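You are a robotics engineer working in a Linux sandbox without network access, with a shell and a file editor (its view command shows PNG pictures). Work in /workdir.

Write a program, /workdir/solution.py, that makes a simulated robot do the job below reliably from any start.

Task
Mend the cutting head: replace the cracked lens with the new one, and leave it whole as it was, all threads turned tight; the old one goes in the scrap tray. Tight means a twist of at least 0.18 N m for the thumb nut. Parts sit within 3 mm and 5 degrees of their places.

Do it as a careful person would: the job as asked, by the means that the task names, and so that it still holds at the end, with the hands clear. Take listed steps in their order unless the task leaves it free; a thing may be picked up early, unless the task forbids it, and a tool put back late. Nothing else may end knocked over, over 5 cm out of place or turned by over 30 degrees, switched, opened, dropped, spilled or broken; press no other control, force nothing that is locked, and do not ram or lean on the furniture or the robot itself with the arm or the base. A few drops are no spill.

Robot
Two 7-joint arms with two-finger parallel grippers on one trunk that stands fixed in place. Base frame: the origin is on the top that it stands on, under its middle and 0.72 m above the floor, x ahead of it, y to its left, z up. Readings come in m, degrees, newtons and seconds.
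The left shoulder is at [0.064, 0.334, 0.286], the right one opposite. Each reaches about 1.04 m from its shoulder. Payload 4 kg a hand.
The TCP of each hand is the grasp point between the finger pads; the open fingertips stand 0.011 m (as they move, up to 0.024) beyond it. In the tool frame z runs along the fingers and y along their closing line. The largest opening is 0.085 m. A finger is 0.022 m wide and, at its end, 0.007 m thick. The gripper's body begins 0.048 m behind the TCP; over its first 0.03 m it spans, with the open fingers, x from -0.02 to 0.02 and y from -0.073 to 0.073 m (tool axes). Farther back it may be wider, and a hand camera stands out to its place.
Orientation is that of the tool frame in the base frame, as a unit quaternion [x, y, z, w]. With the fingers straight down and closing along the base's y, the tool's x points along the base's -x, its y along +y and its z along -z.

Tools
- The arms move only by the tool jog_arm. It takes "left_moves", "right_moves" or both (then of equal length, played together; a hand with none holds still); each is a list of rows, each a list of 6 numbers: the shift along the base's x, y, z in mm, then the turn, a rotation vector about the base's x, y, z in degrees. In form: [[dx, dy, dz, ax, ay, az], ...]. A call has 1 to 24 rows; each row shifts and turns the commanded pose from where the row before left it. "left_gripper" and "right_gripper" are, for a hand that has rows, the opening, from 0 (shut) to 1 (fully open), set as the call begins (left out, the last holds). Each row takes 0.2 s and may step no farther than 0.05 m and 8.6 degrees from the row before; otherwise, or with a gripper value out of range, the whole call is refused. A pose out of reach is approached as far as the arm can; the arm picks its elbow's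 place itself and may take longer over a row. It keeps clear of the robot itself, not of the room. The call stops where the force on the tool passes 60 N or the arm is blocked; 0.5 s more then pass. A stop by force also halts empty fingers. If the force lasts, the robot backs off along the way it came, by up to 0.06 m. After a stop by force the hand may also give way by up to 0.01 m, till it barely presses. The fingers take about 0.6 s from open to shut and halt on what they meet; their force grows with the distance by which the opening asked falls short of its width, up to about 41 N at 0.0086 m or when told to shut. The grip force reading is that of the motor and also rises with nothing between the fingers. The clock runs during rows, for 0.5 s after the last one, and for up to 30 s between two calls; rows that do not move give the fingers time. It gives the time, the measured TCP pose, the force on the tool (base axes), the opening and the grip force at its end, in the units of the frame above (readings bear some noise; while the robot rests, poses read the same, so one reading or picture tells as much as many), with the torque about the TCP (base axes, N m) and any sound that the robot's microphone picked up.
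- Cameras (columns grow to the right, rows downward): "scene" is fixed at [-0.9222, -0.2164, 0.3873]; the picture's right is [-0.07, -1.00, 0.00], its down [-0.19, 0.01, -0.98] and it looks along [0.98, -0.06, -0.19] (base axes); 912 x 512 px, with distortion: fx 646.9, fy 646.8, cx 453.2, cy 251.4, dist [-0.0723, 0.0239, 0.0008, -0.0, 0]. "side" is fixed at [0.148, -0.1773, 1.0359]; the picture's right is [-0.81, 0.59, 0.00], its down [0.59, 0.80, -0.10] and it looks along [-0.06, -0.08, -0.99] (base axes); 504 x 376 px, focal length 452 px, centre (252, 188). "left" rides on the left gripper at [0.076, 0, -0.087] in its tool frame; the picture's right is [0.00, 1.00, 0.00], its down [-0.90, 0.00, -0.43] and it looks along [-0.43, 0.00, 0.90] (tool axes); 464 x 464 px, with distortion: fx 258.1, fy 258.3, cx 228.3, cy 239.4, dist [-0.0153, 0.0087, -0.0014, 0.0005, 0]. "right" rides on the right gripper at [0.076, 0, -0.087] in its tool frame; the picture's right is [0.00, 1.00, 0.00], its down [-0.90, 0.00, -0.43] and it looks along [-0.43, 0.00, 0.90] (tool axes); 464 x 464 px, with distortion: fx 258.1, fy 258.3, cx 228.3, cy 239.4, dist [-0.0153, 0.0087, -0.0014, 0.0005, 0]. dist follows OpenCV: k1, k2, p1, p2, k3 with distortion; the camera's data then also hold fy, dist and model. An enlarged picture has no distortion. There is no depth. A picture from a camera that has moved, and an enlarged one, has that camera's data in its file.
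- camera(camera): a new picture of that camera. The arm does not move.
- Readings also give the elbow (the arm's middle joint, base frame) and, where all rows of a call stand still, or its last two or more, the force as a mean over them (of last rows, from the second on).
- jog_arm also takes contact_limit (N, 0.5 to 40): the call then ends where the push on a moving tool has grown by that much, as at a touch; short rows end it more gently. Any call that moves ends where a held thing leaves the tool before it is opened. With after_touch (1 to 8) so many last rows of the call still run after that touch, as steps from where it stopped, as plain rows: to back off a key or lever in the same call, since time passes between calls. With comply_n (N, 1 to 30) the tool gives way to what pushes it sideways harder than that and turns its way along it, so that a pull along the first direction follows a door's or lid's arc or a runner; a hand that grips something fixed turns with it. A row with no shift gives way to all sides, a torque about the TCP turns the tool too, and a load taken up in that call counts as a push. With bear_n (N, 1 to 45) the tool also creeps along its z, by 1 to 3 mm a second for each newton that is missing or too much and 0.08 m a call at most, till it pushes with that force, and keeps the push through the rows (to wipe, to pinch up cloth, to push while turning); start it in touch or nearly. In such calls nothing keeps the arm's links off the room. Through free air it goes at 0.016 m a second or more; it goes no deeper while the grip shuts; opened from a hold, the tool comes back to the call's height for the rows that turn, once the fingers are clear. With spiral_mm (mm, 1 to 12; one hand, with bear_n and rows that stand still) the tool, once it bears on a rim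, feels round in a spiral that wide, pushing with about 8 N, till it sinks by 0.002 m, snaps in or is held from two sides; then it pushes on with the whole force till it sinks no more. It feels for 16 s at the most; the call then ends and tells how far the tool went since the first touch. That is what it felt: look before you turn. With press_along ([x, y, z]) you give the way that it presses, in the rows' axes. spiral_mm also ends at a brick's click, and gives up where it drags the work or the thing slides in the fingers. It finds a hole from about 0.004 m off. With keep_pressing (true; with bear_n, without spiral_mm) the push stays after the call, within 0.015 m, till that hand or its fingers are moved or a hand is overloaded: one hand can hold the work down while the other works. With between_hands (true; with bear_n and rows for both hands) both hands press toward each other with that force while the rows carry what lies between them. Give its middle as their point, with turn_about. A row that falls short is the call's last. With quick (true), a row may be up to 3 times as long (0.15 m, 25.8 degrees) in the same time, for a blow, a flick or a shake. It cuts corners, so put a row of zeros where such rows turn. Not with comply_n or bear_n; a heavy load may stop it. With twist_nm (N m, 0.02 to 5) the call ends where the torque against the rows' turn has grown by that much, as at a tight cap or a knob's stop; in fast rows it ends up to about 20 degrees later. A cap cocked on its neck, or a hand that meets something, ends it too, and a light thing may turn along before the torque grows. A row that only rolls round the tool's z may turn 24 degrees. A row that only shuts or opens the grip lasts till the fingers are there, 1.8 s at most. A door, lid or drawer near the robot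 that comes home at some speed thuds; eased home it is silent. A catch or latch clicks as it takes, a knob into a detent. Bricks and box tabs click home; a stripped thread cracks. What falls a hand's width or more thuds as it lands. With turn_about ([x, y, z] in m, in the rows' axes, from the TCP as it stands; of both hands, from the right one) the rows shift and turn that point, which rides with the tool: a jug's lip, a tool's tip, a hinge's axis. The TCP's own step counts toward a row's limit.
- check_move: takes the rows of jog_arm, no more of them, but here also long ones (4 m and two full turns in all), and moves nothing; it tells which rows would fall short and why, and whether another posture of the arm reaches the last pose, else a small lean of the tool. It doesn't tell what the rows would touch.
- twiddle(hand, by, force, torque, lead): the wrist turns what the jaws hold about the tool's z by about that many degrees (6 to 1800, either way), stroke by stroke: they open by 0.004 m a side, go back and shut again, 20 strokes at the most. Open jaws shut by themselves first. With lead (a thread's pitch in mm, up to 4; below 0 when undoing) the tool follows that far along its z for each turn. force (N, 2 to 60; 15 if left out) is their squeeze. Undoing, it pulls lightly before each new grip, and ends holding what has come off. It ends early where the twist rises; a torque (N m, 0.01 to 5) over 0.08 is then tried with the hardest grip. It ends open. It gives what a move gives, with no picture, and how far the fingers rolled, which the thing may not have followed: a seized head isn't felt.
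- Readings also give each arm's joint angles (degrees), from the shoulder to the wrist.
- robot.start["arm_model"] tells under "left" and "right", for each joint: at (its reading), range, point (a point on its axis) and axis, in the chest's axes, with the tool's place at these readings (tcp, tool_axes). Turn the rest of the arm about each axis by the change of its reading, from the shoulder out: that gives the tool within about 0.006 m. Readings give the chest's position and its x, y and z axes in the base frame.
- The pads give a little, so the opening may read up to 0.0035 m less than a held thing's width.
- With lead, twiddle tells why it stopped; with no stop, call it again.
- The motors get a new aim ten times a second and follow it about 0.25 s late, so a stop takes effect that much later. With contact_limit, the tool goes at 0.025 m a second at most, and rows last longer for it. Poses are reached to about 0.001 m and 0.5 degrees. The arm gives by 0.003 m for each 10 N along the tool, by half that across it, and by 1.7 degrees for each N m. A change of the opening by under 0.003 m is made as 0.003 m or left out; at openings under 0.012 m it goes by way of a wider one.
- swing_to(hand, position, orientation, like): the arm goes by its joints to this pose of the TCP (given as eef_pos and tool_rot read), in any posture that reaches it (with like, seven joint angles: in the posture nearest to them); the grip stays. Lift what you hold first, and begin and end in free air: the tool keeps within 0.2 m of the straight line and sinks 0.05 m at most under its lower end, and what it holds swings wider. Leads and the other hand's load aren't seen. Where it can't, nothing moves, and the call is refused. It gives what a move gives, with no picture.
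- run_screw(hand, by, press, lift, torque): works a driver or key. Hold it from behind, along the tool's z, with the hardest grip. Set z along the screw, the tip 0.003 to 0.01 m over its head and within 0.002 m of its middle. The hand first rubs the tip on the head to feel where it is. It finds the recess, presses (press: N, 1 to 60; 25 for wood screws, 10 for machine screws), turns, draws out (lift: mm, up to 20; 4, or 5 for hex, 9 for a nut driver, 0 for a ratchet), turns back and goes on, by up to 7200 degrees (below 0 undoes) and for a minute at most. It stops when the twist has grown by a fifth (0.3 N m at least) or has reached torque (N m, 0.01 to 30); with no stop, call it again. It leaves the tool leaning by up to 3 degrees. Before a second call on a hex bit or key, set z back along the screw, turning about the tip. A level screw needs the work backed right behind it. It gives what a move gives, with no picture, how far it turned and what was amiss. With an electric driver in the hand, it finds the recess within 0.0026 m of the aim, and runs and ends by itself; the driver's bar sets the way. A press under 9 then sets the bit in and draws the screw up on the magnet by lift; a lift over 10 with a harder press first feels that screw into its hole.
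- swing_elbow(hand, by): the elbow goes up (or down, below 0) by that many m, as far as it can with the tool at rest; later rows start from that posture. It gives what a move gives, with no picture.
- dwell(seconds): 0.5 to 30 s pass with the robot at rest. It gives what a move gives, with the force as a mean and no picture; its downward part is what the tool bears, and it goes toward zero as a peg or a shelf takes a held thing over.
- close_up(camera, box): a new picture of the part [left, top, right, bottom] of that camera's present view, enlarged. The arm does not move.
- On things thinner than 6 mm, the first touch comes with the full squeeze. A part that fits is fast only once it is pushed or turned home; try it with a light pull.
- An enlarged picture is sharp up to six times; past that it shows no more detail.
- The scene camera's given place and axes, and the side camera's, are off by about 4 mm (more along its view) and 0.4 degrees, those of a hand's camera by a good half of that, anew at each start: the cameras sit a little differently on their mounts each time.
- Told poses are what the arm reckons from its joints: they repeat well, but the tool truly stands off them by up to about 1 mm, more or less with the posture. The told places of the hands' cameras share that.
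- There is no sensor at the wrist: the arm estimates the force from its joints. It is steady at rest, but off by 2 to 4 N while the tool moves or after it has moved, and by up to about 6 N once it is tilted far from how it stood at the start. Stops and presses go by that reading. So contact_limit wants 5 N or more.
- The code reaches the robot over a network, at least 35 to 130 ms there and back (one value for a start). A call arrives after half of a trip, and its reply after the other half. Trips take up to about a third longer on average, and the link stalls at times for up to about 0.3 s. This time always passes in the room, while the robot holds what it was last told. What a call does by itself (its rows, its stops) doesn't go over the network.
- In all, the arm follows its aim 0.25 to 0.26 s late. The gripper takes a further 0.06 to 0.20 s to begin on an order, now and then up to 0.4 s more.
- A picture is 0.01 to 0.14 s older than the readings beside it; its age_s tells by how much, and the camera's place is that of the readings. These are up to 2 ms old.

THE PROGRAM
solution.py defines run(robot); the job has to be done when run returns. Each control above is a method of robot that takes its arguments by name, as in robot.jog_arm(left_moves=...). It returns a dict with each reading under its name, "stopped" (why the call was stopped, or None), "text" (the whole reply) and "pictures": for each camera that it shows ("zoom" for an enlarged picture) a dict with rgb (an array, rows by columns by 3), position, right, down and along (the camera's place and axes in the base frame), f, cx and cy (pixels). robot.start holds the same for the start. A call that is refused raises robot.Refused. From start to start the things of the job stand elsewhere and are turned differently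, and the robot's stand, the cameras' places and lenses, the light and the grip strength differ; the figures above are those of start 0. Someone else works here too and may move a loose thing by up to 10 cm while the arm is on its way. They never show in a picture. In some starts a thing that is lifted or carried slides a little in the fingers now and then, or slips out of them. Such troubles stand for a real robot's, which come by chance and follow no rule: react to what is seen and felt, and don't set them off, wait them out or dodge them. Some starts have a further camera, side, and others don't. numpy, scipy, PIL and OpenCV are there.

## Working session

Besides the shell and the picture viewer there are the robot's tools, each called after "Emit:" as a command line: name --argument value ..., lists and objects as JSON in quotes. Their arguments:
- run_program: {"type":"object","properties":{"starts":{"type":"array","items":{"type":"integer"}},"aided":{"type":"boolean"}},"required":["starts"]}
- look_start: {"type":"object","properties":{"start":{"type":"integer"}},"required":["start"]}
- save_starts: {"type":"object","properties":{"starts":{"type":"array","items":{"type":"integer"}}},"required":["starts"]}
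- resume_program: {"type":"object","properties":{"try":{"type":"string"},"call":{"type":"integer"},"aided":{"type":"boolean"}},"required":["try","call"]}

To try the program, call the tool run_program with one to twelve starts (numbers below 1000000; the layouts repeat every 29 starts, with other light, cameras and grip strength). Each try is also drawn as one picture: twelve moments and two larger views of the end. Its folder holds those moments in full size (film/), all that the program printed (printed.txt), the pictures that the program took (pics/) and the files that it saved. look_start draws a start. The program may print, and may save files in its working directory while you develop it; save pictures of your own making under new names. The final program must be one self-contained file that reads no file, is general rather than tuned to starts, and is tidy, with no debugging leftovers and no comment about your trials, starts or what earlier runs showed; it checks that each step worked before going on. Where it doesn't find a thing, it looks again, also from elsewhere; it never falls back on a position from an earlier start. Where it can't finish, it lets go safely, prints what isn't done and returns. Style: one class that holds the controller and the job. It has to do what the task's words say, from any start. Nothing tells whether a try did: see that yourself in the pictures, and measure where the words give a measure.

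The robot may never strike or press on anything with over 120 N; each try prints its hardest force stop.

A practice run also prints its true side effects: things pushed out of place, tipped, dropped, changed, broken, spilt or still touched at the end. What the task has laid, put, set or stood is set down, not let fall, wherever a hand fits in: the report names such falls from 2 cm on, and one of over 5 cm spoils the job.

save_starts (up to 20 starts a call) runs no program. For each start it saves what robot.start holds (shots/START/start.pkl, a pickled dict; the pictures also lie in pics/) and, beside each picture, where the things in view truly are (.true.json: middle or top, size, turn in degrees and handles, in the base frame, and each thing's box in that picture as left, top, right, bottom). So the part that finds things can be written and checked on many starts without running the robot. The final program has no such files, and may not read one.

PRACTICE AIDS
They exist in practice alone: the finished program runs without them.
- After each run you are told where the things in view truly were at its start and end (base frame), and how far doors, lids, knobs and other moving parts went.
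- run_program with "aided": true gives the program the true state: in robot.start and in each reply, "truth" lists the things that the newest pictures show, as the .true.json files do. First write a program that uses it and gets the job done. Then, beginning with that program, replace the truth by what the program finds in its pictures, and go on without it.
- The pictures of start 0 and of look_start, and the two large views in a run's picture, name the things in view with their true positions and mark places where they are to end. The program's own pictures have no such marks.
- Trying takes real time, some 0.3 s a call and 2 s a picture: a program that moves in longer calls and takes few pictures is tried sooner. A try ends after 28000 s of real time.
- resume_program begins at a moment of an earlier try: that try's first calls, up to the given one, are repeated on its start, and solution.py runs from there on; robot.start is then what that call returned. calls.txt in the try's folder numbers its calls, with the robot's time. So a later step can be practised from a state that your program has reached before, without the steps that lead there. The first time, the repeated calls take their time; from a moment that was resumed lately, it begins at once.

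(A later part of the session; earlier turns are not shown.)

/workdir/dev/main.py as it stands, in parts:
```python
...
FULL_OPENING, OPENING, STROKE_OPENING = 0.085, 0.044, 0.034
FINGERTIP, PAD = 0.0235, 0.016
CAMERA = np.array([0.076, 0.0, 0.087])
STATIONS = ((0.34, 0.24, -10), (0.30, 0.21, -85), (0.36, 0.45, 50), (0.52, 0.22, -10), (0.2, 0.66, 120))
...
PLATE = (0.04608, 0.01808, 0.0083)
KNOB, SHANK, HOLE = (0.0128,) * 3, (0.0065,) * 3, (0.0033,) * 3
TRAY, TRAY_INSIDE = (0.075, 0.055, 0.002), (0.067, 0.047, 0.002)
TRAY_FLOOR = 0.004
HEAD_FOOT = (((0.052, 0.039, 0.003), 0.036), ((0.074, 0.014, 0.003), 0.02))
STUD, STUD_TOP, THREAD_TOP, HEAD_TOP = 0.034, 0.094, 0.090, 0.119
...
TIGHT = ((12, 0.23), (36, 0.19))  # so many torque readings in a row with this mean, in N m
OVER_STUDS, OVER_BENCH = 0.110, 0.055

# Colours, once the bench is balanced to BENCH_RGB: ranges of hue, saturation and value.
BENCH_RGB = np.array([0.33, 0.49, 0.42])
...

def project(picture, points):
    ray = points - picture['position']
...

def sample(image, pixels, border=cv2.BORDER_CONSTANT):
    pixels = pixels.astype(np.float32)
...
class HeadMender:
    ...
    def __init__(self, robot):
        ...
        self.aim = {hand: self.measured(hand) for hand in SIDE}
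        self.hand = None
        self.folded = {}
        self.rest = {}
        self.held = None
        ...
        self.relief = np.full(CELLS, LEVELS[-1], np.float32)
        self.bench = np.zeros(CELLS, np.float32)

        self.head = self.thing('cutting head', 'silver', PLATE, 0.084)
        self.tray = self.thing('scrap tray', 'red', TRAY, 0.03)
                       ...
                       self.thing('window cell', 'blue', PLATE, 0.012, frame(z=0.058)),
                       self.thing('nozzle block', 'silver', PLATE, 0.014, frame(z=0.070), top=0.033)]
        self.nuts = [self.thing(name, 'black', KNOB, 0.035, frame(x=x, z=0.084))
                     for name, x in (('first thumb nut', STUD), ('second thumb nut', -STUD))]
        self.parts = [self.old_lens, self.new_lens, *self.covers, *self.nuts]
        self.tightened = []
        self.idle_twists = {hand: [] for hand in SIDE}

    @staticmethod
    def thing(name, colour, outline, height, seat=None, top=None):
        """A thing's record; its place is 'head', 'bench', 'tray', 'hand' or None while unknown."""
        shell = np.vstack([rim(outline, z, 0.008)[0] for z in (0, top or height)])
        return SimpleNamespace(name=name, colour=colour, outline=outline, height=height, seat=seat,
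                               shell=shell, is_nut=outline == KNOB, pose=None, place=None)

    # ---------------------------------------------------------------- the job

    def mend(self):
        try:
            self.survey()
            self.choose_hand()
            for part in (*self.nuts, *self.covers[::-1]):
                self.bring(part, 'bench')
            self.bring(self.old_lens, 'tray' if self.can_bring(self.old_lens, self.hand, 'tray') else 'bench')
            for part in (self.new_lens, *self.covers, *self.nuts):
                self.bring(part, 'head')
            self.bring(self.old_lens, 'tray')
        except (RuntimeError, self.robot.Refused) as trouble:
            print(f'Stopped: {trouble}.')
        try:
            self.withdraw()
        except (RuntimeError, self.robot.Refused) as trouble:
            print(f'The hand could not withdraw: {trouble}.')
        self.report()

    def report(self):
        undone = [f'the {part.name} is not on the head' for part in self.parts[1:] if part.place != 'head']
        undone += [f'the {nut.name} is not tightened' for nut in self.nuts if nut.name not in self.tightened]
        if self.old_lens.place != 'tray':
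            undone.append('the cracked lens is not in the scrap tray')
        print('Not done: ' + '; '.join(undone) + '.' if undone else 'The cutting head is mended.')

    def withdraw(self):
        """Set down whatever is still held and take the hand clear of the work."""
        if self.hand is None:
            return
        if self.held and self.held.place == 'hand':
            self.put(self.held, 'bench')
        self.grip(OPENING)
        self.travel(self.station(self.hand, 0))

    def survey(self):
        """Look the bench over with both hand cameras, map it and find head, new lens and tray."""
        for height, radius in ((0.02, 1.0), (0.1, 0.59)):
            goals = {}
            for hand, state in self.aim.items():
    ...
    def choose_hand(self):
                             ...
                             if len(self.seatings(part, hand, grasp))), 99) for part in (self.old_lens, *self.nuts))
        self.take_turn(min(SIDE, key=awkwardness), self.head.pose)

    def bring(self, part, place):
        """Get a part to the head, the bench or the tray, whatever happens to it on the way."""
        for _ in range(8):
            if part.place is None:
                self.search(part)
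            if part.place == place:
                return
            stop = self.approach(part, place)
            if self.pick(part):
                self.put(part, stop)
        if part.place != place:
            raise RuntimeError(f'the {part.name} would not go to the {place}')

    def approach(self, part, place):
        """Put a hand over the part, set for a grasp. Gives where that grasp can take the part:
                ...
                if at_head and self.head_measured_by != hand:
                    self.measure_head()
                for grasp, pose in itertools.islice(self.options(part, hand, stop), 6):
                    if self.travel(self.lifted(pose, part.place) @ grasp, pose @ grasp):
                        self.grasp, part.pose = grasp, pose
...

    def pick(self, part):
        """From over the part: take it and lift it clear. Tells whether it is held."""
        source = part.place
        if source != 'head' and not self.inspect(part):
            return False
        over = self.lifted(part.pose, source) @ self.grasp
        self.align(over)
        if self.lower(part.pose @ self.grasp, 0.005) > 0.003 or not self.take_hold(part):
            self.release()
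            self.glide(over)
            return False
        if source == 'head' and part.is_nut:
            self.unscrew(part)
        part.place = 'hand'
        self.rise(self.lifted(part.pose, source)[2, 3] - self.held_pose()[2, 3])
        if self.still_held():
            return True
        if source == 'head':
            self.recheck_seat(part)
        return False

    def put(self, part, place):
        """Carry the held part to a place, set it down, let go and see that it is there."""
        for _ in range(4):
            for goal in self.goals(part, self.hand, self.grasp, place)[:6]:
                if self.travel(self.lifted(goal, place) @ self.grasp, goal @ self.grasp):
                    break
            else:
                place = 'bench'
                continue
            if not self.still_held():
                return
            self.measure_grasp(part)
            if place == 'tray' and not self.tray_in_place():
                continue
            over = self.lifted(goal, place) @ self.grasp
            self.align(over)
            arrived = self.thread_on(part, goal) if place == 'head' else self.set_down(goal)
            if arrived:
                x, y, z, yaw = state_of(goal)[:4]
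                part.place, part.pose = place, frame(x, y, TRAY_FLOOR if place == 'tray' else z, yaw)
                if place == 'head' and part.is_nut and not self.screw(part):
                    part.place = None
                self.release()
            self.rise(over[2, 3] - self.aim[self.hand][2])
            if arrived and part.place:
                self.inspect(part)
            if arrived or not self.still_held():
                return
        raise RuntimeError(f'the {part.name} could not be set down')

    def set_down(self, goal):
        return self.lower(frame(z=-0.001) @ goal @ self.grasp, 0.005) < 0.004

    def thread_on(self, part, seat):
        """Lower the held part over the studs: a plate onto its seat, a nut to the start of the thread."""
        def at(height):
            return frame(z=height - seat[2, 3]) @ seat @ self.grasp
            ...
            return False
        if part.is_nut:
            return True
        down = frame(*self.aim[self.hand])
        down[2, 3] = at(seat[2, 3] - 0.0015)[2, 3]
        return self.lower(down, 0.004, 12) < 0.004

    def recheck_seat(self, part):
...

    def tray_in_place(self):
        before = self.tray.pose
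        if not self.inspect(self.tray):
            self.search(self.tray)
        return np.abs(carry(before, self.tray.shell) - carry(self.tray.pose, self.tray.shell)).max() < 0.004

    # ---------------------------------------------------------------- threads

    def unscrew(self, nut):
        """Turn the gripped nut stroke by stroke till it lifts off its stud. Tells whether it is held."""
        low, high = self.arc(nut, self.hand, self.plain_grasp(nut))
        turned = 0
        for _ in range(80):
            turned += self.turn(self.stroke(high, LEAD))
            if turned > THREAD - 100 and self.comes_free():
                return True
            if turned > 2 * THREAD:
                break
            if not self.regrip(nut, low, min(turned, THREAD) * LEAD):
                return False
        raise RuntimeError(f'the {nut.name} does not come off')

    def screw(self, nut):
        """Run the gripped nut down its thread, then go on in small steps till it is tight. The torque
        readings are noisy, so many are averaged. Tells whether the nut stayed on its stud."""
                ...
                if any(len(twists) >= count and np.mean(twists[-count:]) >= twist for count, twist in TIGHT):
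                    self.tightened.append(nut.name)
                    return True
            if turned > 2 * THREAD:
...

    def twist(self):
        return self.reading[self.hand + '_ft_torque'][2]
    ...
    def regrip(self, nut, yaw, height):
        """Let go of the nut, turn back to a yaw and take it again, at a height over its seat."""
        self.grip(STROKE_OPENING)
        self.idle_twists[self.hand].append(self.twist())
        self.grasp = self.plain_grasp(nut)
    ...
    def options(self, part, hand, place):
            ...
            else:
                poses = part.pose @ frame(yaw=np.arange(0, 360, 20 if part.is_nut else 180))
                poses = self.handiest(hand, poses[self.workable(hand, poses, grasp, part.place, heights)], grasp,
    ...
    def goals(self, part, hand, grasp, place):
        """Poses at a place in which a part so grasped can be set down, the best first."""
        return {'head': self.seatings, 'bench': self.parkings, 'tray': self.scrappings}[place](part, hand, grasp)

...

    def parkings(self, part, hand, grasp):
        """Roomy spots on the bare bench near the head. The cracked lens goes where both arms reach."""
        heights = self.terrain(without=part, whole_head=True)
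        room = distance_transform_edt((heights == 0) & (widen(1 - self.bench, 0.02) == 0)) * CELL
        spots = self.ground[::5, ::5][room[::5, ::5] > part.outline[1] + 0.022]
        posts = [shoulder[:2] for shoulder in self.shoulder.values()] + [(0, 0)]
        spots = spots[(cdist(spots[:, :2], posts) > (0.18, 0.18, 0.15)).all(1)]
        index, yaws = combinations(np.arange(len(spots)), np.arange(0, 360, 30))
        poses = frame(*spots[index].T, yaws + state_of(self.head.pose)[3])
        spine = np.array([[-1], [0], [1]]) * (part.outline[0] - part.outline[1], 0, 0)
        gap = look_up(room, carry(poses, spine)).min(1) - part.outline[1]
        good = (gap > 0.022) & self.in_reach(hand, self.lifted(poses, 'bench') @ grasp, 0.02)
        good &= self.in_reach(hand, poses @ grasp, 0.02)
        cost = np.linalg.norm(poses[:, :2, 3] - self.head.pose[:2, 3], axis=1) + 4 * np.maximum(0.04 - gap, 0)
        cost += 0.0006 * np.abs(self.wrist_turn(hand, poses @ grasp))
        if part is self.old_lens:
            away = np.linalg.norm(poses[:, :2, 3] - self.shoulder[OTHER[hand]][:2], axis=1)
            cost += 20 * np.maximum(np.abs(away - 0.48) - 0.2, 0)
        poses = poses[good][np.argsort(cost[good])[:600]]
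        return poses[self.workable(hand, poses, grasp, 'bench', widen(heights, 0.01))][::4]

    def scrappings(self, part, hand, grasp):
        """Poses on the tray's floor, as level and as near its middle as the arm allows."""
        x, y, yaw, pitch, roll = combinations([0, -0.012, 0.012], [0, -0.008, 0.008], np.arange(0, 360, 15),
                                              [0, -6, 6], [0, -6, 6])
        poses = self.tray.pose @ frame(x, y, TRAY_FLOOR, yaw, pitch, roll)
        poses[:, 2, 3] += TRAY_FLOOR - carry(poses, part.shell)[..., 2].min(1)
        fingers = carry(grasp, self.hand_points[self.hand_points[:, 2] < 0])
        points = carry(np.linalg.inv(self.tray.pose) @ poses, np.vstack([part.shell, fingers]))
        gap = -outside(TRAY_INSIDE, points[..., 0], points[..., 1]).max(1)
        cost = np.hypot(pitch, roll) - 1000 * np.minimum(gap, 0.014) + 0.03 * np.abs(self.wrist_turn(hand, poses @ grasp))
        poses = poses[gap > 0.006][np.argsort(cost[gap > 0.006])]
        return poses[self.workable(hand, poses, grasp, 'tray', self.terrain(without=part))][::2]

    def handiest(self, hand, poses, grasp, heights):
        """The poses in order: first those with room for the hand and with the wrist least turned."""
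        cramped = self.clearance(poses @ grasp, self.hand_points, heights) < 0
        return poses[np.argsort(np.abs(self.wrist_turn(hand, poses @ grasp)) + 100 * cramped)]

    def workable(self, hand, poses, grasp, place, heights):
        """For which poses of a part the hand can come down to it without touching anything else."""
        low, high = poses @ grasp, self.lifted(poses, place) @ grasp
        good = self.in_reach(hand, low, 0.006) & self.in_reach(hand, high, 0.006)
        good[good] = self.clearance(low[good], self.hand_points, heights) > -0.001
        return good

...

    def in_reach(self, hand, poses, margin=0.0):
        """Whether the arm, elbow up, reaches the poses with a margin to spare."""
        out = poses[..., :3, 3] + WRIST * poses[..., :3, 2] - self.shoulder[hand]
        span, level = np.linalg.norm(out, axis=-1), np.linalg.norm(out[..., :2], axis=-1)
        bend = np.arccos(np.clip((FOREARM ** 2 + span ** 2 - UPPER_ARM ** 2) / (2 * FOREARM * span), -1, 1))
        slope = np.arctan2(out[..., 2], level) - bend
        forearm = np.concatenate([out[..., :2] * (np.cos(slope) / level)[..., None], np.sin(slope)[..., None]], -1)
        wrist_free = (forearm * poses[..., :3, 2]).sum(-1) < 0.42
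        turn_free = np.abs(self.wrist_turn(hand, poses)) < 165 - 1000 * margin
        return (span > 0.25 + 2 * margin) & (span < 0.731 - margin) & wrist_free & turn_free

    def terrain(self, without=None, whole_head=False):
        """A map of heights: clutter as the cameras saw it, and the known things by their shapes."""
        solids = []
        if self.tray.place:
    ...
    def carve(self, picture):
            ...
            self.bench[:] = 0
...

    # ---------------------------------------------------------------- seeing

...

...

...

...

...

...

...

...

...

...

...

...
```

```bash
cd /workdir/dev; cp main.py main_013.py; cat > e_.py <<'E'
from ed import Ed
e=Ed()
e.rep("KNOB, SHANK, HOLE = (0.0128,) * 3, (0.0065,) * 3, (0.0033,) * 3","KNOB, SHANK, HOLE, CONE = (0.0128,) * 3, (0.0065,) * 3, (0.0033,) * 3, (0.012,) * 3")
e.rep("HEAD_FOOT = (((0.052, 0.039, 0.003), 0.036), ((0.074, 0.014, 0.003), 0.02))",
"""HEAD_FOOT = (((0.05, 0.039, 0.002), 0.005), ((0.071, 0.012, 0.002), 0.008),
             ((0.03, 0.025, 0.002), 0.015), (PLATE, 0.036))""")
e.rep("OVER_STUDS, OVER_BENCH = 0.110, 0.055\n","OVER_STUDS, OVER_BENCH = 0.110, 0.055\nLOOSE = ('bench', 'tray', 'astray')\n")
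e.rep("FINGERTIP, PAD = 0.0235, 0.016\n","FINGERTIP, PAD, PAD_END = 0.0235, 0.016, 0.019\nMOST_LEAN = 58\n")
e.rep('''def project(picture, points):''','''def prism(outline, low, high, spacing=0.008):
    return np.vstack([rim(outline, z, spacing)[0] for z in (low, high)])


def project(picture, points):''')
e.rep('''def sample(image''','''def silhouette(picture, pose, pieces):
    """Points on the contour that a body of convex pieces shows in a picture, and the contour's way there."""
    pixels = [project(picture, carry(pose, piece)).astype(np.float32) for piece in pieces]
    hulls = [cv2.convexHull(corners, clockwise=True, returnPoints=False)[:, 0] for corners in pixels]
    points, ways = [], []
    for piece, hull in zip(pieces, hulls):
        for corner, way in zip(piece[hull], piece[np.roll(hull, -1)] - piece[hull]):
            count = max(1, round(15 * np.linalg.norm(way) / np.ptp(piece)))
            points += [corner + way * (k + 0.5) / count for k in range(count)]
            ways += [way / np.linalg.norm(way)] * count
    shown = [all(cv2.pointPolygonTest(corners[hull], pixel, True) < 0.5 for corners, hull in zip(pixels, hulls))
             for pixel in project(picture, carry(pose, points)).tolist()]
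    return np.array(points)[shown], np.array(ways)[shown]


def sample(image''')
e.rep("""frame(z=0.070), top=0.033)]
        self.nuts = [self.thing(name, 'black', KNOB, 0.035, frame(x=x, z=0.084))
""","""frame(z=0.070),
                                  [prism(PLATE, 0, 0.014), prism(CONE, 0.014, 0.033)])]
        self.nuts = [self.thing(name, 'black', KNOB, 0.035, frame(x=x, z=0.084),
                                [prism(KNOB, 0.023, 0.035, 0.002), prism(SHANK, 0, 0.023, 0.002)])
""")
e.rep("        self.tightened = []\n","")
e.rep("        self.hand = None\n","        self.hand = None\n        self.fitter = None\n")
e.rep("        self.bench = np.zeros(CELLS, np.float32)\n","        self.bench = np.zeros(CELLS, np.float32)\n        self.crest = np.zeros(CELLS, np.float32)\n")
e.fn('thing','''
    @staticmethod
    def thing(name, colour, outline, height, seat=None, pieces=None):
        """A thing's record. Its place is 'head', 'bench', 'tray' or 'hand'; 'astray' where it has
        toppled or lies on something else; None while unknown."""
        pieces = pieces or [prism(outline, 0, height)]
        return SimpleNamespace(name=name, colour=colour, outline=outline, height=height, seat=seat,
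                               pieces=pieces, shell=np.vstack(pieces), middle=pieces[0].mean(0),
                               is_nut=outline == KNOB, pose=None, place=None, tight=True, misses=0)
''')
e.rep("""                self.bring(part, 'head')
            self.bring(self.old_lens, 'tray')
""","""                self.bring(part, 'head')
            if self.old_lens.place == 'tray':
                self.revisit_tray()
            self.bring(self.old_lens, 'tray')
""")
e.rep("if nut.name not in self.tightened]","if not nut.tight]")
e.fn('withdraw','''
    def withdraw(self):
        """Set down whatever is still held and take the hand clear of the work."""
        if self.hand is None:
            return
        if self.still_held() and self.held.place == 'hand':
            part = self.held
            if not self.put(part, 'bench'):
                self.lower(frame(z=-carry(self.held_pose(), part.shell)[:, 2].min()) @ frame(*self.aim[self.hand]), 0.005)
                part.place, part.pose = 'astray', self.held_pose()
        self.release()
        self.travel(self.station(self.hand, 0))
''')
e.rep("""        self.take_turn(min(SIDE, key=awkwardness), self.head.pose)
""","""        self.fitter = min(SIDE, key=awkwardness)
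        self.take_turn(self.fitter, self.head.pose)
""")
e.fn('bring','''
    def bring(self, part, place):
        """Get a part to the head, the bench or the tray, whatever happens to it on the way."""
        for tries_left in range(12, -1, -1):
            if part.place is None:
                self.search(part)
            if part.place == place and (part.tight or place != 'head'):
                return
            if tries_left:
                stop = self.approach(part, place)
                if self.pick(part) and not self.put(part, stop):
                    break
        raise RuntimeError(f'the {part.name} would not go to the {place}')
''')
e.rep("""                for grasp, pose in itertools.islice(self.options(part, hand, stop), 6):
""","""                options = self.options(part, hand, stop)
                tried = list(itertools.islice(options, part.misses))
                for grasp, pose in itertools.chain(itertools.islice(options, 8), tried):
""")
e.fn('pick','''
    def pick(self, part):
        """From over the part: take it and lift it clear. Tells whether it is held."""
        source = part.place
        if source != 'head' and not (self.in_place(part, 0.008) and part.place != 'head'):
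            return False
        over = self.lifted(part.pose, source) @ self.grasp
        self.align(over)
        taken = self.lower(part.pose @ self.grasp, 0.005) < 0.003 and self.take_hold(part)
        if taken and source == 'head' and part.is_nut:
            taken = self.unscrew(part)
        if taken:
            part.place, part.misses = 'hand', 0
        else:
            part.misses += 1
            self.release()
        self.rise(over[2, 3] - self.aim[self.hand][2])
        if not taken:
            self.inspect(part)
        return self.still_held()
''')
e.fn('put','''
    def put(self, part, place):
        """Carry the held part to a place and leave it there. Tells whether the hand is rid of it."""
        for attempt in range(7):
            goal = next((goal for goal in self.goals(part, self.hand, self.grasp, place)[:8]
                         if self.travel(self.lifted(goal, place) @ self.grasp, goal @ self.grasp)), None)
            if not self.still_held():
                return True
            if goal is not None:
                self.measure_grasp(part)
                if (place != 'tray' or self.tray_in_place()) and self.leave(part, goal, place):
                    return True
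            if goal is None or attempt > 2:
                place = 'bench'
        return not self.still_held()

    def leave(self, part, goal, place):
        """From over its goal: set the part down, let go and see where it is. Tells whether the hand is rid of it."""
        over = self.lifted(goal, place) @ self.grasp
        self.align(over)
        if not (self.thread_on(part, goal) if place == 'head' else self.set_down(part, goal)):
            self.rise(over[2, 3] - self.aim[self.hand][2])
            return not self.still_held()
        part.place = place
        part.pose = frame(*goal[:2, 3], TRAY_FLOOR, state_of(goal)[3]) if place == 'tray' else goal
        screwed = place == 'head' and part.is_nut and self.screw(part)
        self.release()
        self.rise(over[2, 3] - self.aim[self.hand][2])
        if screwed and self.is_down(part):
            part.tight = True
        elif place == 'tray' and not self.tray_in_place():
            part.place = None
        else:
            self.inspect(part)
        return True
''')
e.fn('set_down','''
    def set_down(self, part, goal):
        """Lower the held part to its goal. Where something is in the way, the map notes it."""
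        left = self.lower(frame(z=-0.001) @ goal @ self.grasp, 0.005)
        if left > 0.004 and self.holding():
            stamp(self.relief, carry(goal, part.shell), left)
        return left <= 0.004 and self.holding()
''')
e.rep("        return self.lower(down, 0.004, 12) < 0.004\n","        return self.lower(down, 0.004, 12) < 0.004 and self.holding()\n")
e.fn('recheck_seat','')
e.fn('tray_in_place','''
    def tray_in_place(self):
        """Tells whether the tray stands where it stood; if not, it is found anew."""
        stayed = self.in_place(self.tray, 0.004)
        if self.tray.place is None:
            self.search(self.tray)
        return stayed

    def revisit_tray(self):
        """See that the cracked lens still lies in the tray."""
        if any(self.travel(view) for view in self.views(self.tray.pose[:3, 3], 0.2, 0.06, 0.04)):
            if not (self.tray_in_place() and self.inspect(self.old_lens)):
                self.old_lens.place = None
''')
e.fn('unscrew','''
    def unscrew(self, nut):
        """Turn the gripped nut stroke by stroke till it lifts off its stud. Tells whether it is held."""
        low, high = self.arc(nut, self.hand, self.plain_grasp(nut))
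        turned, needed = 0, THREAD - 100 if nut.tight else 0
        nut.tight = False
        for _ in range(80):
            turned += self.turn(self.stroke(high, LEAD))
            if turned > needed and self.comes_free():
                return True
            if turned > 2 * THREAD:
                break
            if not self.regrip(nut, low, min(turned, THREAD) * LEAD):
                return False
        raise RuntimeError(f'the {nut.name} does not come off')
''')
e.rep("                    self.tightened.append(nut.name)\n","")
e.rep("""    def twist(self):""",'''    def is_down(self, nut):
        """See whether a nut has come down its stud all the way."""
        picture = self.zoom(self.hand, carry(nut.pose, nut.shell))
        pose, quality = self.fit(nut, picture, nut.pose, (0.0002, 0.0002, 0.004, 0, 0, 0))
        return quality > 0.25 and pose[2, 3] < nut.pose[2, 3] + 0.003

    def twist(self):''')
e.rep("        self.grip(STROKE_OPENING)\n","        self.release(STROKE_OPENING)\n")
e.fn('grasps','''
    @staticmethod
    def grasps(part):
        """Poses of the hand in the part's frame, the plainest first. A nut is taken from above to turn it,
        at a slant to stand it up, and from its side or end to end to shift it as it lies."""
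        if part.is_nut:
            above = frame(*part.middle, pitch=np.array([0, -6, 6, -12, 12])) @ frame(z=PAD)
            pitch = np.array([45, 35, -55, -48, 90, -90, 70, -70, 110, -110, 135, -135, 180])
            around = frame(*part.middle, pitch=pitch) @ frame(z=PAD_END)
            lean, shift, yaw = combinations([0, -15, 15, -30], [0, -0.005, 0.005], [90, -90])
            ends = frame(z=part.height / 2, pitch=90) @ frame(y=shift, yaw=yaw, pitch=lean) @ frame(z=PAD_END)
            return np.concatenate([above, around, ends])
        pitch, shift = combinations([0, -6, 6, -12, 12, -18, 18, -30], [0, -0.012, 0.012, -0.022, 0.022, -0.03, 0.03])
        order = np.argsort(np.abs(pitch) + 700 * np.abs(shift), kind='stable')
        height = 0.0105 + 0.011 * np.sin(np.radians(np.abs(pitch)))
        return (frame(x=shift, z=height, pitch=pitch) @ frame(z=PAD))[order]

    @staticmethod
    def stance(part, pitch):
        """The pose of a part that rests on the origin, tipped by a pitch."""
        pose = frame(pitch=pitch) @ frame(*-part.middle)
        return frame(z=-carry(pose, part.shell)[:, 2].min()) @ pose

    @staticmethod
    def likenesses(part):
        """The poses that the part's symmetry makes the same as its present one."""
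        if not part.is_nut:
            return part.pose @ frame(yaw=np.array([0, 180]))
        x, y, z = part.pose[:3, 2]
        yaw, pitch = np.degrees([np.arctan2(y, x), np.arctan2(np.hypot(x, y), z)])
        return frame(*part.pose[:3, 3], yaw, pitch) @ frame(yaw=np.arange(0, 360, 20))
''')
e.rep("poses = part.pose @ frame(yaw=np.arange(0, 360, 20 if part.is_nut else 180))","poses = self.likenesses(part)")
e.rep("""        if part.is_nut:
            low, high = self.arc(part, hand, grasp)
""","""        if part.is_nut:
            low, high = self.arc(part, hand, grasp) if grasp[2, 2] > 0.9 else (0, 0)
""")
e.fn('parkings','''
    def parkings(self, part, hand, grasp):
        """Poses on the bare bench, upright if the grasp allows. Else a nut is laid down, such that
        it can be stood up from there."""
        heights = self.terrain(without=part)
        for pitch in (0, -90, 90, 180) if part.is_nut else (0,):
            stance = self.stance(part, pitch)
            if (stance @ grasp)[2, 2] < np.cos(np.radians(MOST_LEAN)):
                continue
            poses, found = self.spots(part, hand, stance, grasp, heights), []
            for first in range(0, len(poses), 400):
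                some = poses[first:first + 400]
                some = some[self.workable(hand, some, grasp, 'bench', widen(heights, 0.01))]
                if abs(pitch) == 90:
                    slanted = frame(*part.middle, 90 + pitch, 45) @ frame(z=PAD_END)
                    some = some[self.workable(hand, some, slanted, 'bench', widen(heights, 0.025))]
                found += list(some)
                if len(found) > 150:
                    break
            if found:
                return [found[rank] for rank in (0, 3, 8, 16, 30, 50, 90, 150) if rank < len(found)]
        return []

    def spots(self, part, hand, stance, grasp, heights):
        """Poses with room all round, the nearest to the head first, and well in from the bench's edge.
        What one arm may have to pass to the other goes where both reach."""
        inland = distance_transform_edt(self.bench) * CELL
        room = distance_transform_edt((heights == 0) & (inland > 0.02)) * CELL
        spots = self.ground[::5, ::5][room[::5, ::5] > part.outline[1] + 0.022]
        posts = [shoulder[:2] for shoulder in self.shoulder.values()] + [(0, 0)]
        spots = spots[(cdist(spots[:, :2], posts) > (0.18, 0.18, 0.15)).all(1)]
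        index, yaws = combinations(np.arange(len(spots)), np.arange(0, 360, 30))
        spots = spots[index]
        poses = frame(*spots.T, yaws + state_of(self.head.pose)[3]) @ stance
        gap = look_up(room, carry(poses, part.shell[::3])).min(1)
        good = (gap > 0.022) & self.in_reach(hand, self.lifted(poses, 'bench') @ grasp, 0.02)
        good &= self.in_reach(hand, poses @ grasp, 0.02)
        cost = np.linalg.norm(spots - self.head.pose[:3, 3], axis=1) + 4 * np.maximum(0.045 - gap, 0)
        cost += 2 * np.maximum(0.12 - look_up(inland, spots), 0) + 3 * np.maximum(0.06 - spots[:, 0], 0)
        cost += 0.0006 * np.abs(self.wrist_turn(hand, poses @ grasp))
        if part is self.old_lens or hand != self.fitter:
            away = np.linalg.norm(spots[:, :2] - self.shoulder[OTHER[hand]][:2], axis=1)
            cost += 20 * np.maximum(np.abs(away - 0.48) - 0.2, 0)
        return poses[good][np.argsort(cost[good])]
''')
e.rep("""        good = self.in_reach(hand, low, 0.006) & self.in_reach(hand, high, 0.006)
""","""        good = self.in_reach(hand, low, 0.006) & self.in_reach(hand, high, 0.006)
        good &= (low[:, 2, 2] > np.cos(np.radians(MOST_LEAN))) & (np.abs(low[:, 2, 1]) < 0.6)
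""")
e.fn('in_reach','''
    def in_reach(self, hand, poses, margin=0.0):
        """Whether the arm, elbow up, reaches the poses with a margin to spare, its forearm above the clutter."""
        wrist = poses[..., :3, 3] + WRIST * poses[..., :3, 2]
        out = wrist - self.shoulder[hand]
        span, level = np.linalg.norm(out, axis=-1), np.linalg.norm(out[..., :2], axis=-1)
        bend = np.arccos(np.clip((FOREARM ** 2 + span ** 2 - UPPER_ARM ** 2) / (2 * FOREARM * span), -1, 1))
        slope = np.arctan2(out[..., 2], level) - bend
        forearm = np.concatenate([out[..., :2] * (np.cos(slope) / level)[..., None], np.sin(slope)[..., None]], -1)
        good = (span > 0.25 + 2 * margin) & (span < 0.731 - margin) & ((forearm * poses[..., :3, 2]).sum(-1) < 0.42)
        for points in (wrist, wrist - 0.08 * forearm, wrist - 0.16 * forearm):
            good &= points[..., 2] - 0.045 > look_up(self.crest, points)
        return good & (np.abs(self.wrist_turn(hand, poses)) < 165 - 1000 * margin)
''')
e.fn('terrain','''
    def terrain(self, without=None):
        """A map of heights: clutter as the cameras saw it, and the known things by their shapes."""
        return np.maximum(self.clutter(), widen(self.solids(without), CELL))

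    def clutter(self):
        heights = self.relief * self.bench
        for shoulder in self.shoulder.values():
            stamp(heights, rim((0.075,) * 3)[0] + shoulder, 0)
        return heights

    def solids(self, without=None):
        heights = np.zeros(CELLS, np.float32)
        for outline, top in ((TRAY, self.tray.height), (TRAY_INSIDE, TRAY_FLOOR)) if self.tray.place else ():
            stamp(heights, carry(self.tray.pose, rim(outline)[0]), top)
        tops = [rim((0.04,) * 3, 1)[0] + shoulder for shoulder in self.shoulder.values()]
        tops += [rim((0.055,) * 3, 0.12)[0], rim((0.06, 0.025, 0.02), 1)[0] - (0.04, 0, 0)]
        with_head = self.head.place and without is not self.head
        if with_head:
            tops += [carry(self.head.pose, rim(outline, top)[0]) for outline, top in HEAD_FOOT]
            tops += [carry(self.head.pose, rim(SHANK, STUD_TOP)[0] + (x, 0, 0)) for x in (STUD, -STUD)]
        tops += [carry(part.pose, piece) for part in self.parts for piece in part.pieces
                 if part is not without and (part.place in LOOSE or part.place == 'head' and with_head)]
        for points in sorted(tops, key=lambda points: points[:, 2].max()):
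            stamp(heights, points, points[:, 2].max())
        return heights
''')
e.rep("""1 + np.flatnonzero(areas > 0.1 * areas.max()))], 1)
""","""1 + np.flatnonzero(areas > 0.1 * areas.max()))], 1)
        self.crest = widen(self.clutter(), 0.06)
""")
e.fn('marks','''
    def marks(self, thing):
        """What a thing looks like from above: (colour, height, region, the share of it in that colour
        that scores nothing, and the share that scores in full)."""
        if thing is self.head:
            return (('black', HEAD_TOP - 0.004, lambda x, y: np.hypot(x - STUD, y) < 0.011, 0, 0.95),
                    ('black', HEAD_TOP - 0.004, lambda x, y: np.hypot(x + STUD, y) < 0.011, 0, 0.95),
                    ('copper', 0.09, lambda x, y: np.hypot(x, y) < 0.008, 0, 0.8),
                    ('silver', 0.084, lambda x, y: outside(PLATE, x, y) < 0, 0, 0.6),
                    ('green', 0, lambda x, y: np.abs(np.hypot(x, 1.3 * y) - 0.09) < 0.012, 0, 0.4))
        core = 0.014 if thing.outline == PLATE else 0
        outline = np.add(thing.outline, 0.007 if thing is self.tray else 0)

        def body(x, y):
            return (outside(outline, x, y) < 0) & (np.hypot(x, y) >= core)

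        def around(x, y):
            return np.abs(outside(outline, x, y) - 0.011) < 0.007

        height = thing.middle[2]
        return (thing.colour, height, body, 0, 1), (thing.colour, height, around, 1, 0), ('green', height, around, -1, 0.6)
''')
e.fn('candidates','''
    def candidates(self, thing, picture, floor):
        """Poses at which the picture looks like the thing, the likeliest first: on the bench, or with a
        higher floor, on top of the head."""
        step = 0.003
        marks = self.marks(thing)
        reach = np.arange(-1.2, 1.2, step / picture['position'][2]) * picture['position'][2]
        x, y = np.meshgrid(*(reach + middle for middle in picture['position'][:2]), indexing='ij')
        spots = np.stack([x, y, 0 * x + floor], -1)
        layers = [sample(self.mask(picture, mark[0]), project(picture, spots + (0, 0, mark[1]))) for mark in marks]
        u, v = np.mgrid[-35:36, -35:36] * step
        best, best_yaw = np.zeros(x.shape), np.zeros(x.shape)
        for yaw in range(0, 180, 180 if thing.is_nut else 6):
            cos, sin = np.cos(np.radians(yaw)), np.sin(np.radians(yaw))
            score = 1
            for layer, (_, _, region, worst, enough) in zip(layers, marks):
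                kernel = region(cos * u + sin * v, cos * v - sin * u).astype(np.float32)
                score = score * np.interp((cv2.filter2D(layer, -1, kernel / kernel.sum()) - worst) / (enough - worst), (0, 1), (0, 1))
            best_yaw[score > best] = yaw
            best = np.maximum(best, score)
        if floor:
            best[np.linalg.norm(spots[..., :2] - self.head.pose[:2, 3], axis=-1) > 0.05] = 0
        elif thing.is_nut:
            best[look_up(np.maximum(self.terrain(without=self.head), 1 - self.bench), spots) > 0.1] = 0
        for _ in range(5):
            at = np.unravel_index(best.argmax(), best.shape)
            if best[at] < 0.35:
                return
            yield frame(*spots[at], best_yaw[at])
            best[np.hypot(x - x[at], y - y[at]) < max(thing.outline[0], 0.02)] = 0

    def guesses(self, thing, picture, spot):
        """The ways in which a thing seen at a spot may rest: upright, and a nut on its side or its knob too."""
        eye = picture['position']
        ray = carry(spot, [thing.middle])[0] - eye
        floor = spot[2, 3] or min(look_up(self.solids(), spot[:3, 3]), 0.015) * (thing.seat is not None)
        turns = [(0, 0), (0, 180), *((yaw, 90) for yaw in range(0, 360, 30))] if thing.is_nut else [(state_of(spot)[3], 0)]
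        for yaw, pitch in turns:
            pose = frame(z=floor, yaw=yaw) @ self.stance(thing, pitch)
            middle = eye + ray * (carry(pose, [thing.middle])[0, 2] - eye[2]) / ray[2]
            yield frame(*middle[:2]) @ pose
''')
e.fn('find','''
    def find(self, thing, picture):
        """Look for a thing in a picture, and make sure of it in an enlarged one."""
        twins = [carry(other.pose, [other.middle])[0] - picture['position'] for other in self.parts
                 if other is not thing and other.colour == thing.colour and other.place in ('head', *LOOSE)]

        def is_twin(pose):
            ray = carry(pose, [thing.middle])[0] - picture['position']
            return any(np.linalg.norm(np.cross(twin, ray)) < 0.015 * np.linalg.norm(ray) for twin in twins)

        for floor in (0, THREAD_TOP) if thing.seat is not None and self.hand else (0,):
            for spot in itertools.filterfalse(is_twin, self.candidates(thing, picture, floor)):
                guesses = np.array(list(self.guesses(thing, picture, spot)))
                close = self.zoom(picture['hand'], np.vstack(carry(guesses, thing.shell)))
                pose, quality = self.locate(thing, close, guesses)
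                if quality < 0.55 or is_twin(pose):
                    continue
                if thing.colour == 'gold' and self.cracked(close, pose) != (thing is self.old_lens):
                    continue
                if look_up(self.relief, carry(pose, [thing.middle])[0]) > 0:
                    for outline in [foot for foot, _ in HEAD_FOOT] if thing is self.head else [thing.outline]:
                        stamp(self.relief, carry(pose, prism(np.add(outline, 0.014), -0.01, thing.height + 0.01)), 0)
                thing.misses = 0
                self.note(thing, pose)
                return True
        return False

    def note(self, thing, pose):
        """Record the pose in which a thing was seen, and what place that is."""
        thing.pose, points = pose, carry(pose, thing.shell)
        upright = pose[2, 2] > np.cos(np.radians(4))
        thing.place = 'bench' if upright and pose[2, 3] < 0.003 else 'astray'
        if thing.seat is not None and self.tray.place:
            x, y, z = carry(np.linalg.inv(self.tray.pose), points).T
            if outside(TRAY, x, y).max() < 0.003 and z.max() < 0.04:
                thing.place = 'tray'
        if thing.seat is not None and self.head.place:
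            seat = self.head.pose @ thing.seat
            x, y, z = pose[:3, 3] - seat[:3, 3]
            in_line = thing.is_nut or abs(pose[:3, 0] @ seat[:3, 1]) < 0.08
            if upright and in_line and np.hypot(x, y) < 0.006 and abs(z) < (0.01 if thing.is_nut else 0.003):
                thing.place, thing.pose = 'head', seat
''')
e.fn('search','''
    def search(self, thing):
        """Find a thing that is not where it was: look from here, then from all round, then with the other hand."""
        last = thing.pose[:3, 3] * (1, 1, 0)
        if thing.seat is not None and np.linalg.norm(last - self.head.pose[:3, 3]) < 0.06:
            thing.place, thing.pose = 'head', self.head.pose @ thing.seat
            if self.inspect(thing):
                return
        thing.place = None
        if self.find(thing, self.look(self.hand)):
            return
        for hand in (self.hand,) if self.held else (self.hand, OTHER[self.hand]):
            self.take_turn(hand, self.head.pose)
            views = [view for height, ahead in ((0.2, 0.06), (0.33, 0.08)) for view in self.views(last, height, ahead, 0.04)]
            for view in views + [self.station(hand, number) for number in range(len(STATIONS))]:
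                if self.travel(view) and self.find(thing, self.look(hand)):
                    return
                self.still_held()
        raise RuntimeError(f'the {thing.name} is nowhere to be seen')
''')
e.fn('inspect','''
    def inspect(self, thing):
        """Check in an enlarged picture that a thing is about where it should be, and note just where."""
        picture = self.zoom(self.hand, carry(thing.pose, thing.shell))
        pose, quality = self.locate(thing, picture, [thing.pose])
        thing.place = None
        if quality > (0.25 if thing is self.tray else 0.5):
            self.note(thing, pose)
        return thing.place is not None

    def in_place(self, thing, tolerance):
        before = carry(thing.pose, thing.shell)
        return self.inspect(thing) and np.abs(carry(thing.pose, thing.shell) - before).max() < tolerance

    def locate(self, thing, picture, guesses):
        """The best fit of a thing that rests as one of the guesses does, and its quality. A part that
        fits badly so may lie at a slant."""
        fits = []
        for guess in guesses:
            up = np.abs(guess[2, :3])
            grounded = up.max() > 0.9999 and carry(guess, thing.shell)[:, 2].min() < 0.016
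            height_known = grounded and (picture['hand'] in self.camera_error or thing.outline != PLATE)
            freedom = np.r_[np.where(height_known & (up > 0.9999), 0, 0.005), 10 * (up[::-1] > 0.02)]
            pose, quality = self.fit(thing, picture, guess, freedom)
            fits.append((frame(z=grounded * (guess[2, 3] - pose[2, 3])) @ pose, quality))
        level = best = max(fits, key=lambda fit: fit[1])
        for pitch, roll in ((0, 0), (15, 0), (-15, 0), (0, 20), (0, -20)) if thing.seat is not None else ():
            if best[1] > (0.72 if thing.is_nut else 0.85):
                break
            guess = level[0] @ frame(*thing.middle, 0, pitch, roll) @ frame(*-thing.middle)
            pose, quality = self.fit(thing, picture, guess, (0.02, 0.02, 0.02, 20, 20, 20))
            if quality > max(best[1], level[1] + 0.12, 0.62) and carry(pose, thing.shell)[:, 2].min() > -0.005:
                best = pose, quality
        return best[0], best[1] * self.has_colour(thing, picture, best[0])

    def has_colour(self, thing, picture, pose):
        points = rim(np.subtract(thing.outline, 0.002), thing.height)[0]
        return sample(self.mask(picture, thing.colour), project(picture, carry(pose, [points]))).mean() > 0.2
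''')
e.fn('measure_head','''
    def measure_head(self):
        """Look at the head's top plate from three sides. That gives its pose as this arm reckons it,
        and how far the camera sits off its told place."""
        plates = [part for part in self.parts if part.place == 'head' and not part.is_nut]
        if not plates:
            return
        plate = plates[-1]
        rows, seen, yaws = [], [], []
        for view in self.views(plate.pose[:3, 3], 0.175, 0.02, 0.015):
            if self.travel(view):
                self.look(self.hand)
                picture = self.zoom(self.hand, carry(plate.pose, plate.shell))
                pose, quality = max((self.fit(plate, picture, plate.pose @ frame(x), (0.005, 0.005, 0.005, 4, 0, 0))
                                     for x in (0, -0.005, 0.005)), key=lambda fit: fit[1])
                if quality > 0.5:
                    rows.append(np.c_[np.eye(3)[:, :2], -picture['hand_axes']])
                    seen.append(pose[:3, 3] - plate.seat[:3, 3])
                    yaws.append(state_of(np.linalg.inv(self.head.pose) @ pose)[3])
        if len(rows) < 2:
            raise RuntimeError('the head could not be measured')
        rows.append(0.1 * np.eye(5)[2:])
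        answer = np.linalg.lstsq(np.vstack(rows), np.concatenate(seen + [np.zeros(3)]), rcond=None)[0]
        self.camera_error[self.hand] = self.camera_error.get(self.hand, 0) + answer[2:]
        self.head.pose = frame(*answer[:2], 0, state_of(self.head.pose)[3] + np.median(yaws))
        self.head_measured_by = self.hand
        for part in self.parts:
            if part.place == 'head':
                part.pose = self.head.pose @ part.seat
''')
e.rep("""        yaw = 0 if part.is_nut else 1
        pose, quality = self.fit(part, picture, expected, (0.003, 0.001, 0.0003, yaw, 0, 0))
""","""        pose, quality = self.fit(part, picture, expected, (0.003, 0.001, 0.0003, 1, 0, 0))
""")
e.rep("(0.005, 0.001, 0.005, yaw, 8, 0)","(0.005, 0.001, 0.005, 1, 8, 0)")
e.fn('contour','''
    def contour(self, thing, pose, picture):
        """The edges by which a thing is measured, in its own frame, and the way they run: a plate's top
        face with its holes and cone, or the silhouette of a nut or the tray."""
        if thing.outline != PLATE:
            points, ways = silhouette(picture, pose, thing.pieces)
            if thing is self.held:
                aside = np.abs(carry(np.linalg.inv(self.grasp), points)[:, 1])
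                return points[aside < aside.max() - 0.0023], ways[aside < aside.max() - 0.0023]
            return points, ways
        circles = [(CONE, 0)] if thing.colour == 'silver' else []
        if thing is not self.head and thing.place != 'head':
            circles += [(HOLE, STUD), (HOLE, -STUD)]
        edges = [rim(PLATE, thing.height)]
        for circle, x in circles:
            points, normals = rim(circle, thing.height, circle[0] / 3)
            edges.append((points + (x, 0, 0), -normals))
        points, normals = map(np.vstack, zip(*edges))
        return points, np.cross((0, 0, 1), normals)
''')
e.fn('fit','''
    def fit(self, thing, picture, guess, freedom):
        """Move a thing's contour onto the edges in a picture. `freedom` tells how far each of its
        six coordinates may be off. Gives the pose and the share of the contour that lies on edges."""
        plate = thing.outline == PLATE
        image = picture['rgb'] if plate else cv2.GaussianBlur(self.mask(picture, thing.colour), (0, 0), 1.5)
        scale = picture['f'] / np.linalg.norm(carry(guess, [(0, 0, thing.height)]) - picture['position'])
        freedom = np.multiply(freedom, (1, 1, 1, not thing.is_nut, 1, 1))
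        free = np.diag(freedom)[np.flatnonzero(freedom)]
        middle, back = guess @ frame(*thing.middle), frame(*-thing.middle)
        change = np.zeros(len(free))

        def pose(change):
            return middle @ frame(*change @ free) @ back

        def pixels(change, offset=0):
            return project(picture, carry(pose(change), points + offset))

        def misses(change):
            return ((pixels(change) - edges) * across).sum(1)[found] / scale

        for reach in (0.007, 0.004, 0.002, 0.001):
            points, ways = self.contour(thing, pose(change), picture)
            along = pixels(change, 1e-4 * ways) - pixels(change)
            along /= np.linalg.norm(along, axis=1, keepdims=True) + 1e-12
            across = along[:, ::-1] * (-1, 1)
            edges, found = self.edges(image, pixels(change), along, across, max(4.0, reach * scale))
            change = least_squares(lambda change: np.r_[misses(change) * 5 / reach, 0.3 * change], change,
                                   loss='cauchy', max_nfev=12).x
        tolerance = max(0.0003 if plate else 0.0006, 1.5 / scale) * (2 if thing is self.tray else 1)
        return pose(change), (np.abs(misses(change)) < tolerance).sum() / len(points)
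''')
e.fn('take_hold','''
    def take_hold(self, part):
        self.grip(0)
        self.held = part
        return self.holding()
''')
e.fn('release','''
    def release(self, opening=OPENING):
        self.held = None
        self.grip(opening)
''')
e.fn('holding','''
    def holding(self):
        width = np.ptp(carry(np.linalg.inv(self.grasp), self.held.shell)[:, 1]) if self.held.is_nut else 2 * PLATE[1]
        return abs(self.reading[self.hand + '_width'] + 0.001 - width) < 0.004
''')
e.rep('''        """Send the working hand through the states, one row each. Tells whether it was not stopped."""
        hand = self.hand
        for first in range(0, len(states), 24):
''','''        """Send the working hand through the states, one row each. Tells whether it was not stopped.
        A hand that has lost its part stays where it is till it lets go."""
        hand = self.hand
        for first in range(0, len(states), 24):
            if self.held and not self.holding():
                return False
''')
e.save()
E
python3 e_.py; grep -n "whole_head" main.py; cat > t4.py <<'E'
from fake import *
import re
of=M.HeadMender.locate
Q=[]
def loc(s,*a):
    r=of(s,*a); Q.append('%.2f'%r[1]); return r
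M.HeadMender.locate=loc
def setup(run):
    L=int(run.split('start')[1])%29
    r=Fake(L); m=M.HeadMender(r); T={t['name']:t for t in truth(L)}
    log=open('../runs/%s/log.txt'%run).read()
    fs=sorted([f for f in glob.glob('../runs/%s/pics/*.png'%run) if re.search('left|right',f) and '/000_' not in f],key=lambda f:int(f.split('/')[-1].split('_')[0]))
    for f in fs[:6]:
        hand=f.split('_')[-1][:-4]; r.set(hand,f); p=m.look(hand)
        for th in (m.head,m.new_lens,m.tray):
            if not th.place: m.find(th,p)
    g=re.search(r'measure_head \[(.*?)\] cam \[(.*?)\]',log); m.hand=m.fitter=fs[6].split('_')[-1][:-4]
    m.head.pose=M.frame(*np.array(g.group(1).split(),float)/[1e3,1e3,1e3,1,1,1]); m.camera_error[m.hand]=np.array(g.group(2).split(),float)/1e3
    for f in fs[6:9]: r.set(m.hand,f); m.look(m.hand)
    for part in (m.old_lens,*m.covers,*m.nuts): part.place,part.pose='head',m.head.pose@part.seat
    return r,m,fs
def show(th):
    return '%s mid %s axis %s'%(th.place,(M.carry(th.pose,[(0,0,th.height/2)])[0]*1e3).round(1),th.pose[:3,2].round(2))
if __name__=='__main__':
  for run in ('013_start2','013_start27','013_start9','013_start12','012_start24'):
    r,m,fs=setup(run); print(run,Q); th=m.nuts[0]
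    if run=='013_start2': m.nuts[1].place='bench'; m.nuts[1].pose=M.frame(.2,-.15)
    if run=='013_start12':
        th=m.covers[1]
        for p in (*m.nuts,m.covers[2]): p.place=None
    if run=='012_start24': th=m.covers[2]
    for f in fs[9:18]:
        th.place=None; r.set(m.hand,f); Q.clear(); t0=time.time(); ok=m.find(th,m.look(m.hand))
        print('  ',f[-12:],ok and show(th),*Q,'%.1fs'%(time.time()-t0))
    Q.clear()
E
python3 t4.py
```

```text
013_start2 ['0.59', '0.52', '0.80', '0.43']
   473_left.png astray mid [ 209.4 -111.5   12.8] axis [ 0.56 -0.83  0.  ] 0.94 0.5s
   479_left.png astray mid [ 209.7 -109.8   12.8] axis [ 0.56 -0.83  0.  ] 0.82 0.6s
   484_left.png astray mid [ 209.4 -110.6   12.8] axis [ 0.56 -0.83  0.  ] 0.83 0.5s
   488_left.png astray mid [ 208.9 -111.1   12.8] axis [ 0.56 -0.83  0.  ] 0.22 0.79 1.2s
   493_left.png astray mid [ 209.5 -108.7   12.8] axis [ 0.57 -0.82  0.  ] 0.69 0.8s
   498_left.png astray mid [ 210.3 -109.8   12.8] axis [ 0.57 -0.82  0.  ] 0.66 0.8s
   503_left.png astray mid [ 209.1 -111.    12.8] axis [ 0.57 -0.82  0.  ] 0.67 0.8s
   509_left.png False 0.35 0.32 0.31 0.37 2.8s
   514_left.png False 0.36 0.30 0.26 0.24 0.32 4.8s
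013_start27 ['0.60', '0.58', '0.58']
   187_left.png astray mid [ 216.7 -178.    19.3] axis [ 0.11 -0.21  0.97] 0.69 0.9s
   282_left.png astray mid [ 246.  -143.9    8.3] axis [ 0.82 -0.57  0.05] 0.91 0.6s
   288_left.png astray mid [ 204.8 -175.4   14.5] axis [-0.14  0.1  -0.98] 0.78 0.9s
   293_left.png astray mid [ 213.4 -172.7   18.3] axis [-0.05  0.15 -0.99] 0.85 0.7s
   298_left.png astray mid [ 215.8 -176.3   17.5] axis [ 0.  0. -1.] 0.76 0.8s
   303_left.png False 0.42 0.29 0.38 0.25 0.30 0.31 0.36 0.30 6.9s
   309_left.png False 0.41 0.31 0.29 0.39 0.31 0.32 0.34 6.3s
   314_left.png astray mid [ 248.1 -149.9   12.8] axis [ 0.81 -0.58  0.  ] 0.57 1.3s
   319_left.png False 0.33 0.38 0.28 0.32 0.28 6.4s
013_start9 ['0.41', '0.42', '0.14', '0.62', '0.09', '0.91', '0.63']
   143_left.png astray mid [351.3  62.2  12.8] axis [-0.83  0.55  0.  ] 0.68 1.4s
   150_left.png astray mid [353.4  61.1   7.7] axis [-0.84  0.54  0.07] 0.94 1.1s
   156_left.png astray mid [351.1  60.9  16.7] axis [-0.64  0.5  -0.59] 0.68 1.4s
   163_left.png astray mid [352.4  60.8   7.4] axis [-0.84  0.53  0.09] 0.87 1.1s
   168_left.png astray mid [353.2  61.7  12.8] axis [-0.85  0.53  0.  ] 0.66 1.5s
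   175_left.png astray mid [352.5  60.3  12.8] axis [-0.84  0.54  0.  ] 0.56 1.3s
   181_left.png False 0.54 0.38 0.24 0.39 5.4s
   187_left.png False 0.50 0.33 0.37 0.27 0.38 6.2s
   194_left.png False 0.47 0.33 0.21 0.25 0.32 0.36 0.32 7.8s
013_start12 ['0.74', '0.45', '0.81', '0.42', '0.61']
   365_left.png astray mid [ 178.4 -272.6   94.5] axis [-0.11  0.12  0.99] 0.10 0.04 0.99 1.5s
   368_left.png astray mid [ 178.6 -272.5   95.1] axis [-0.1   0.14  0.98] 0.07 0.09 0.08 0.93 2.2s
   372_left.png astray mid [ 178.5 -273.    95.3] axis [-0.11  0.16  0.98] 0.04 0.08 0.07 0.92 2.2s
   376_left.png astray mid [ 178.6 -273.2   94.8] axis [-0.11  0.11  0.99] 0.03 0.10 0.94 1.6s
   380_left.png astray mid [ 179.2 -271.1   98.8] axis [0. 0. 1.] 0.17 0.06 0.09 0.07 0.09 0.69 5.8s
   384_left.png astray mid [ 179.2 -272.9   97.6] axis [-0.14  0.17  0.97] 0.19 0.10 0.10 0.77 4.0s
   387_left.png astray mid [ 178.5 -273.5   96.3] axis [-0.14  0.12  0.98] 0.16 0.06 0.09 0.73 3.7s
   391_left.png False 2.6s
   394_left.png False 2.5s
012_start24 ['0.79', '0.49', '0.86', '0.49', '0.59']
   481_left.png bench mid [ 151.6 -112.7    7. ] axis [0. 0. 1.] 0.96 0.3s
   484_left.png bench mid [ 150.1 -112.9    9.1] axis [0.05 0.02 1.  ] 0.81 0.7s
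   487_left.png bench mid [ 152.2 -113.2    7. ] axis [0. 0. 1.] 0.93 0.7s
   490_left.png bench mid [ 152.  -115.3    7. ] axis [0. 0. 1.] 0.91 0.6s
   493_left.png bench mid [ 151.1 -112.5    7. ] axis [0. 0. 1.] 0.72 2.0s
   496_left.png bench mid [ 152.4 -114.3    7. ] axis [0. 0. 1.] 0.75 2.1s
   499_left.png astray mid [ 151.4 -116.    10.3] axis [0.02 0.02 1.  ] 0.75 2.1s
   503_left.png bench mid [ 151.5 -110.1    7. ] axis [0. 0. 1.] 0.71 2.2s
   506_left.png False 0.27 0.26 0.06 0.26 0.22 5.8s
```

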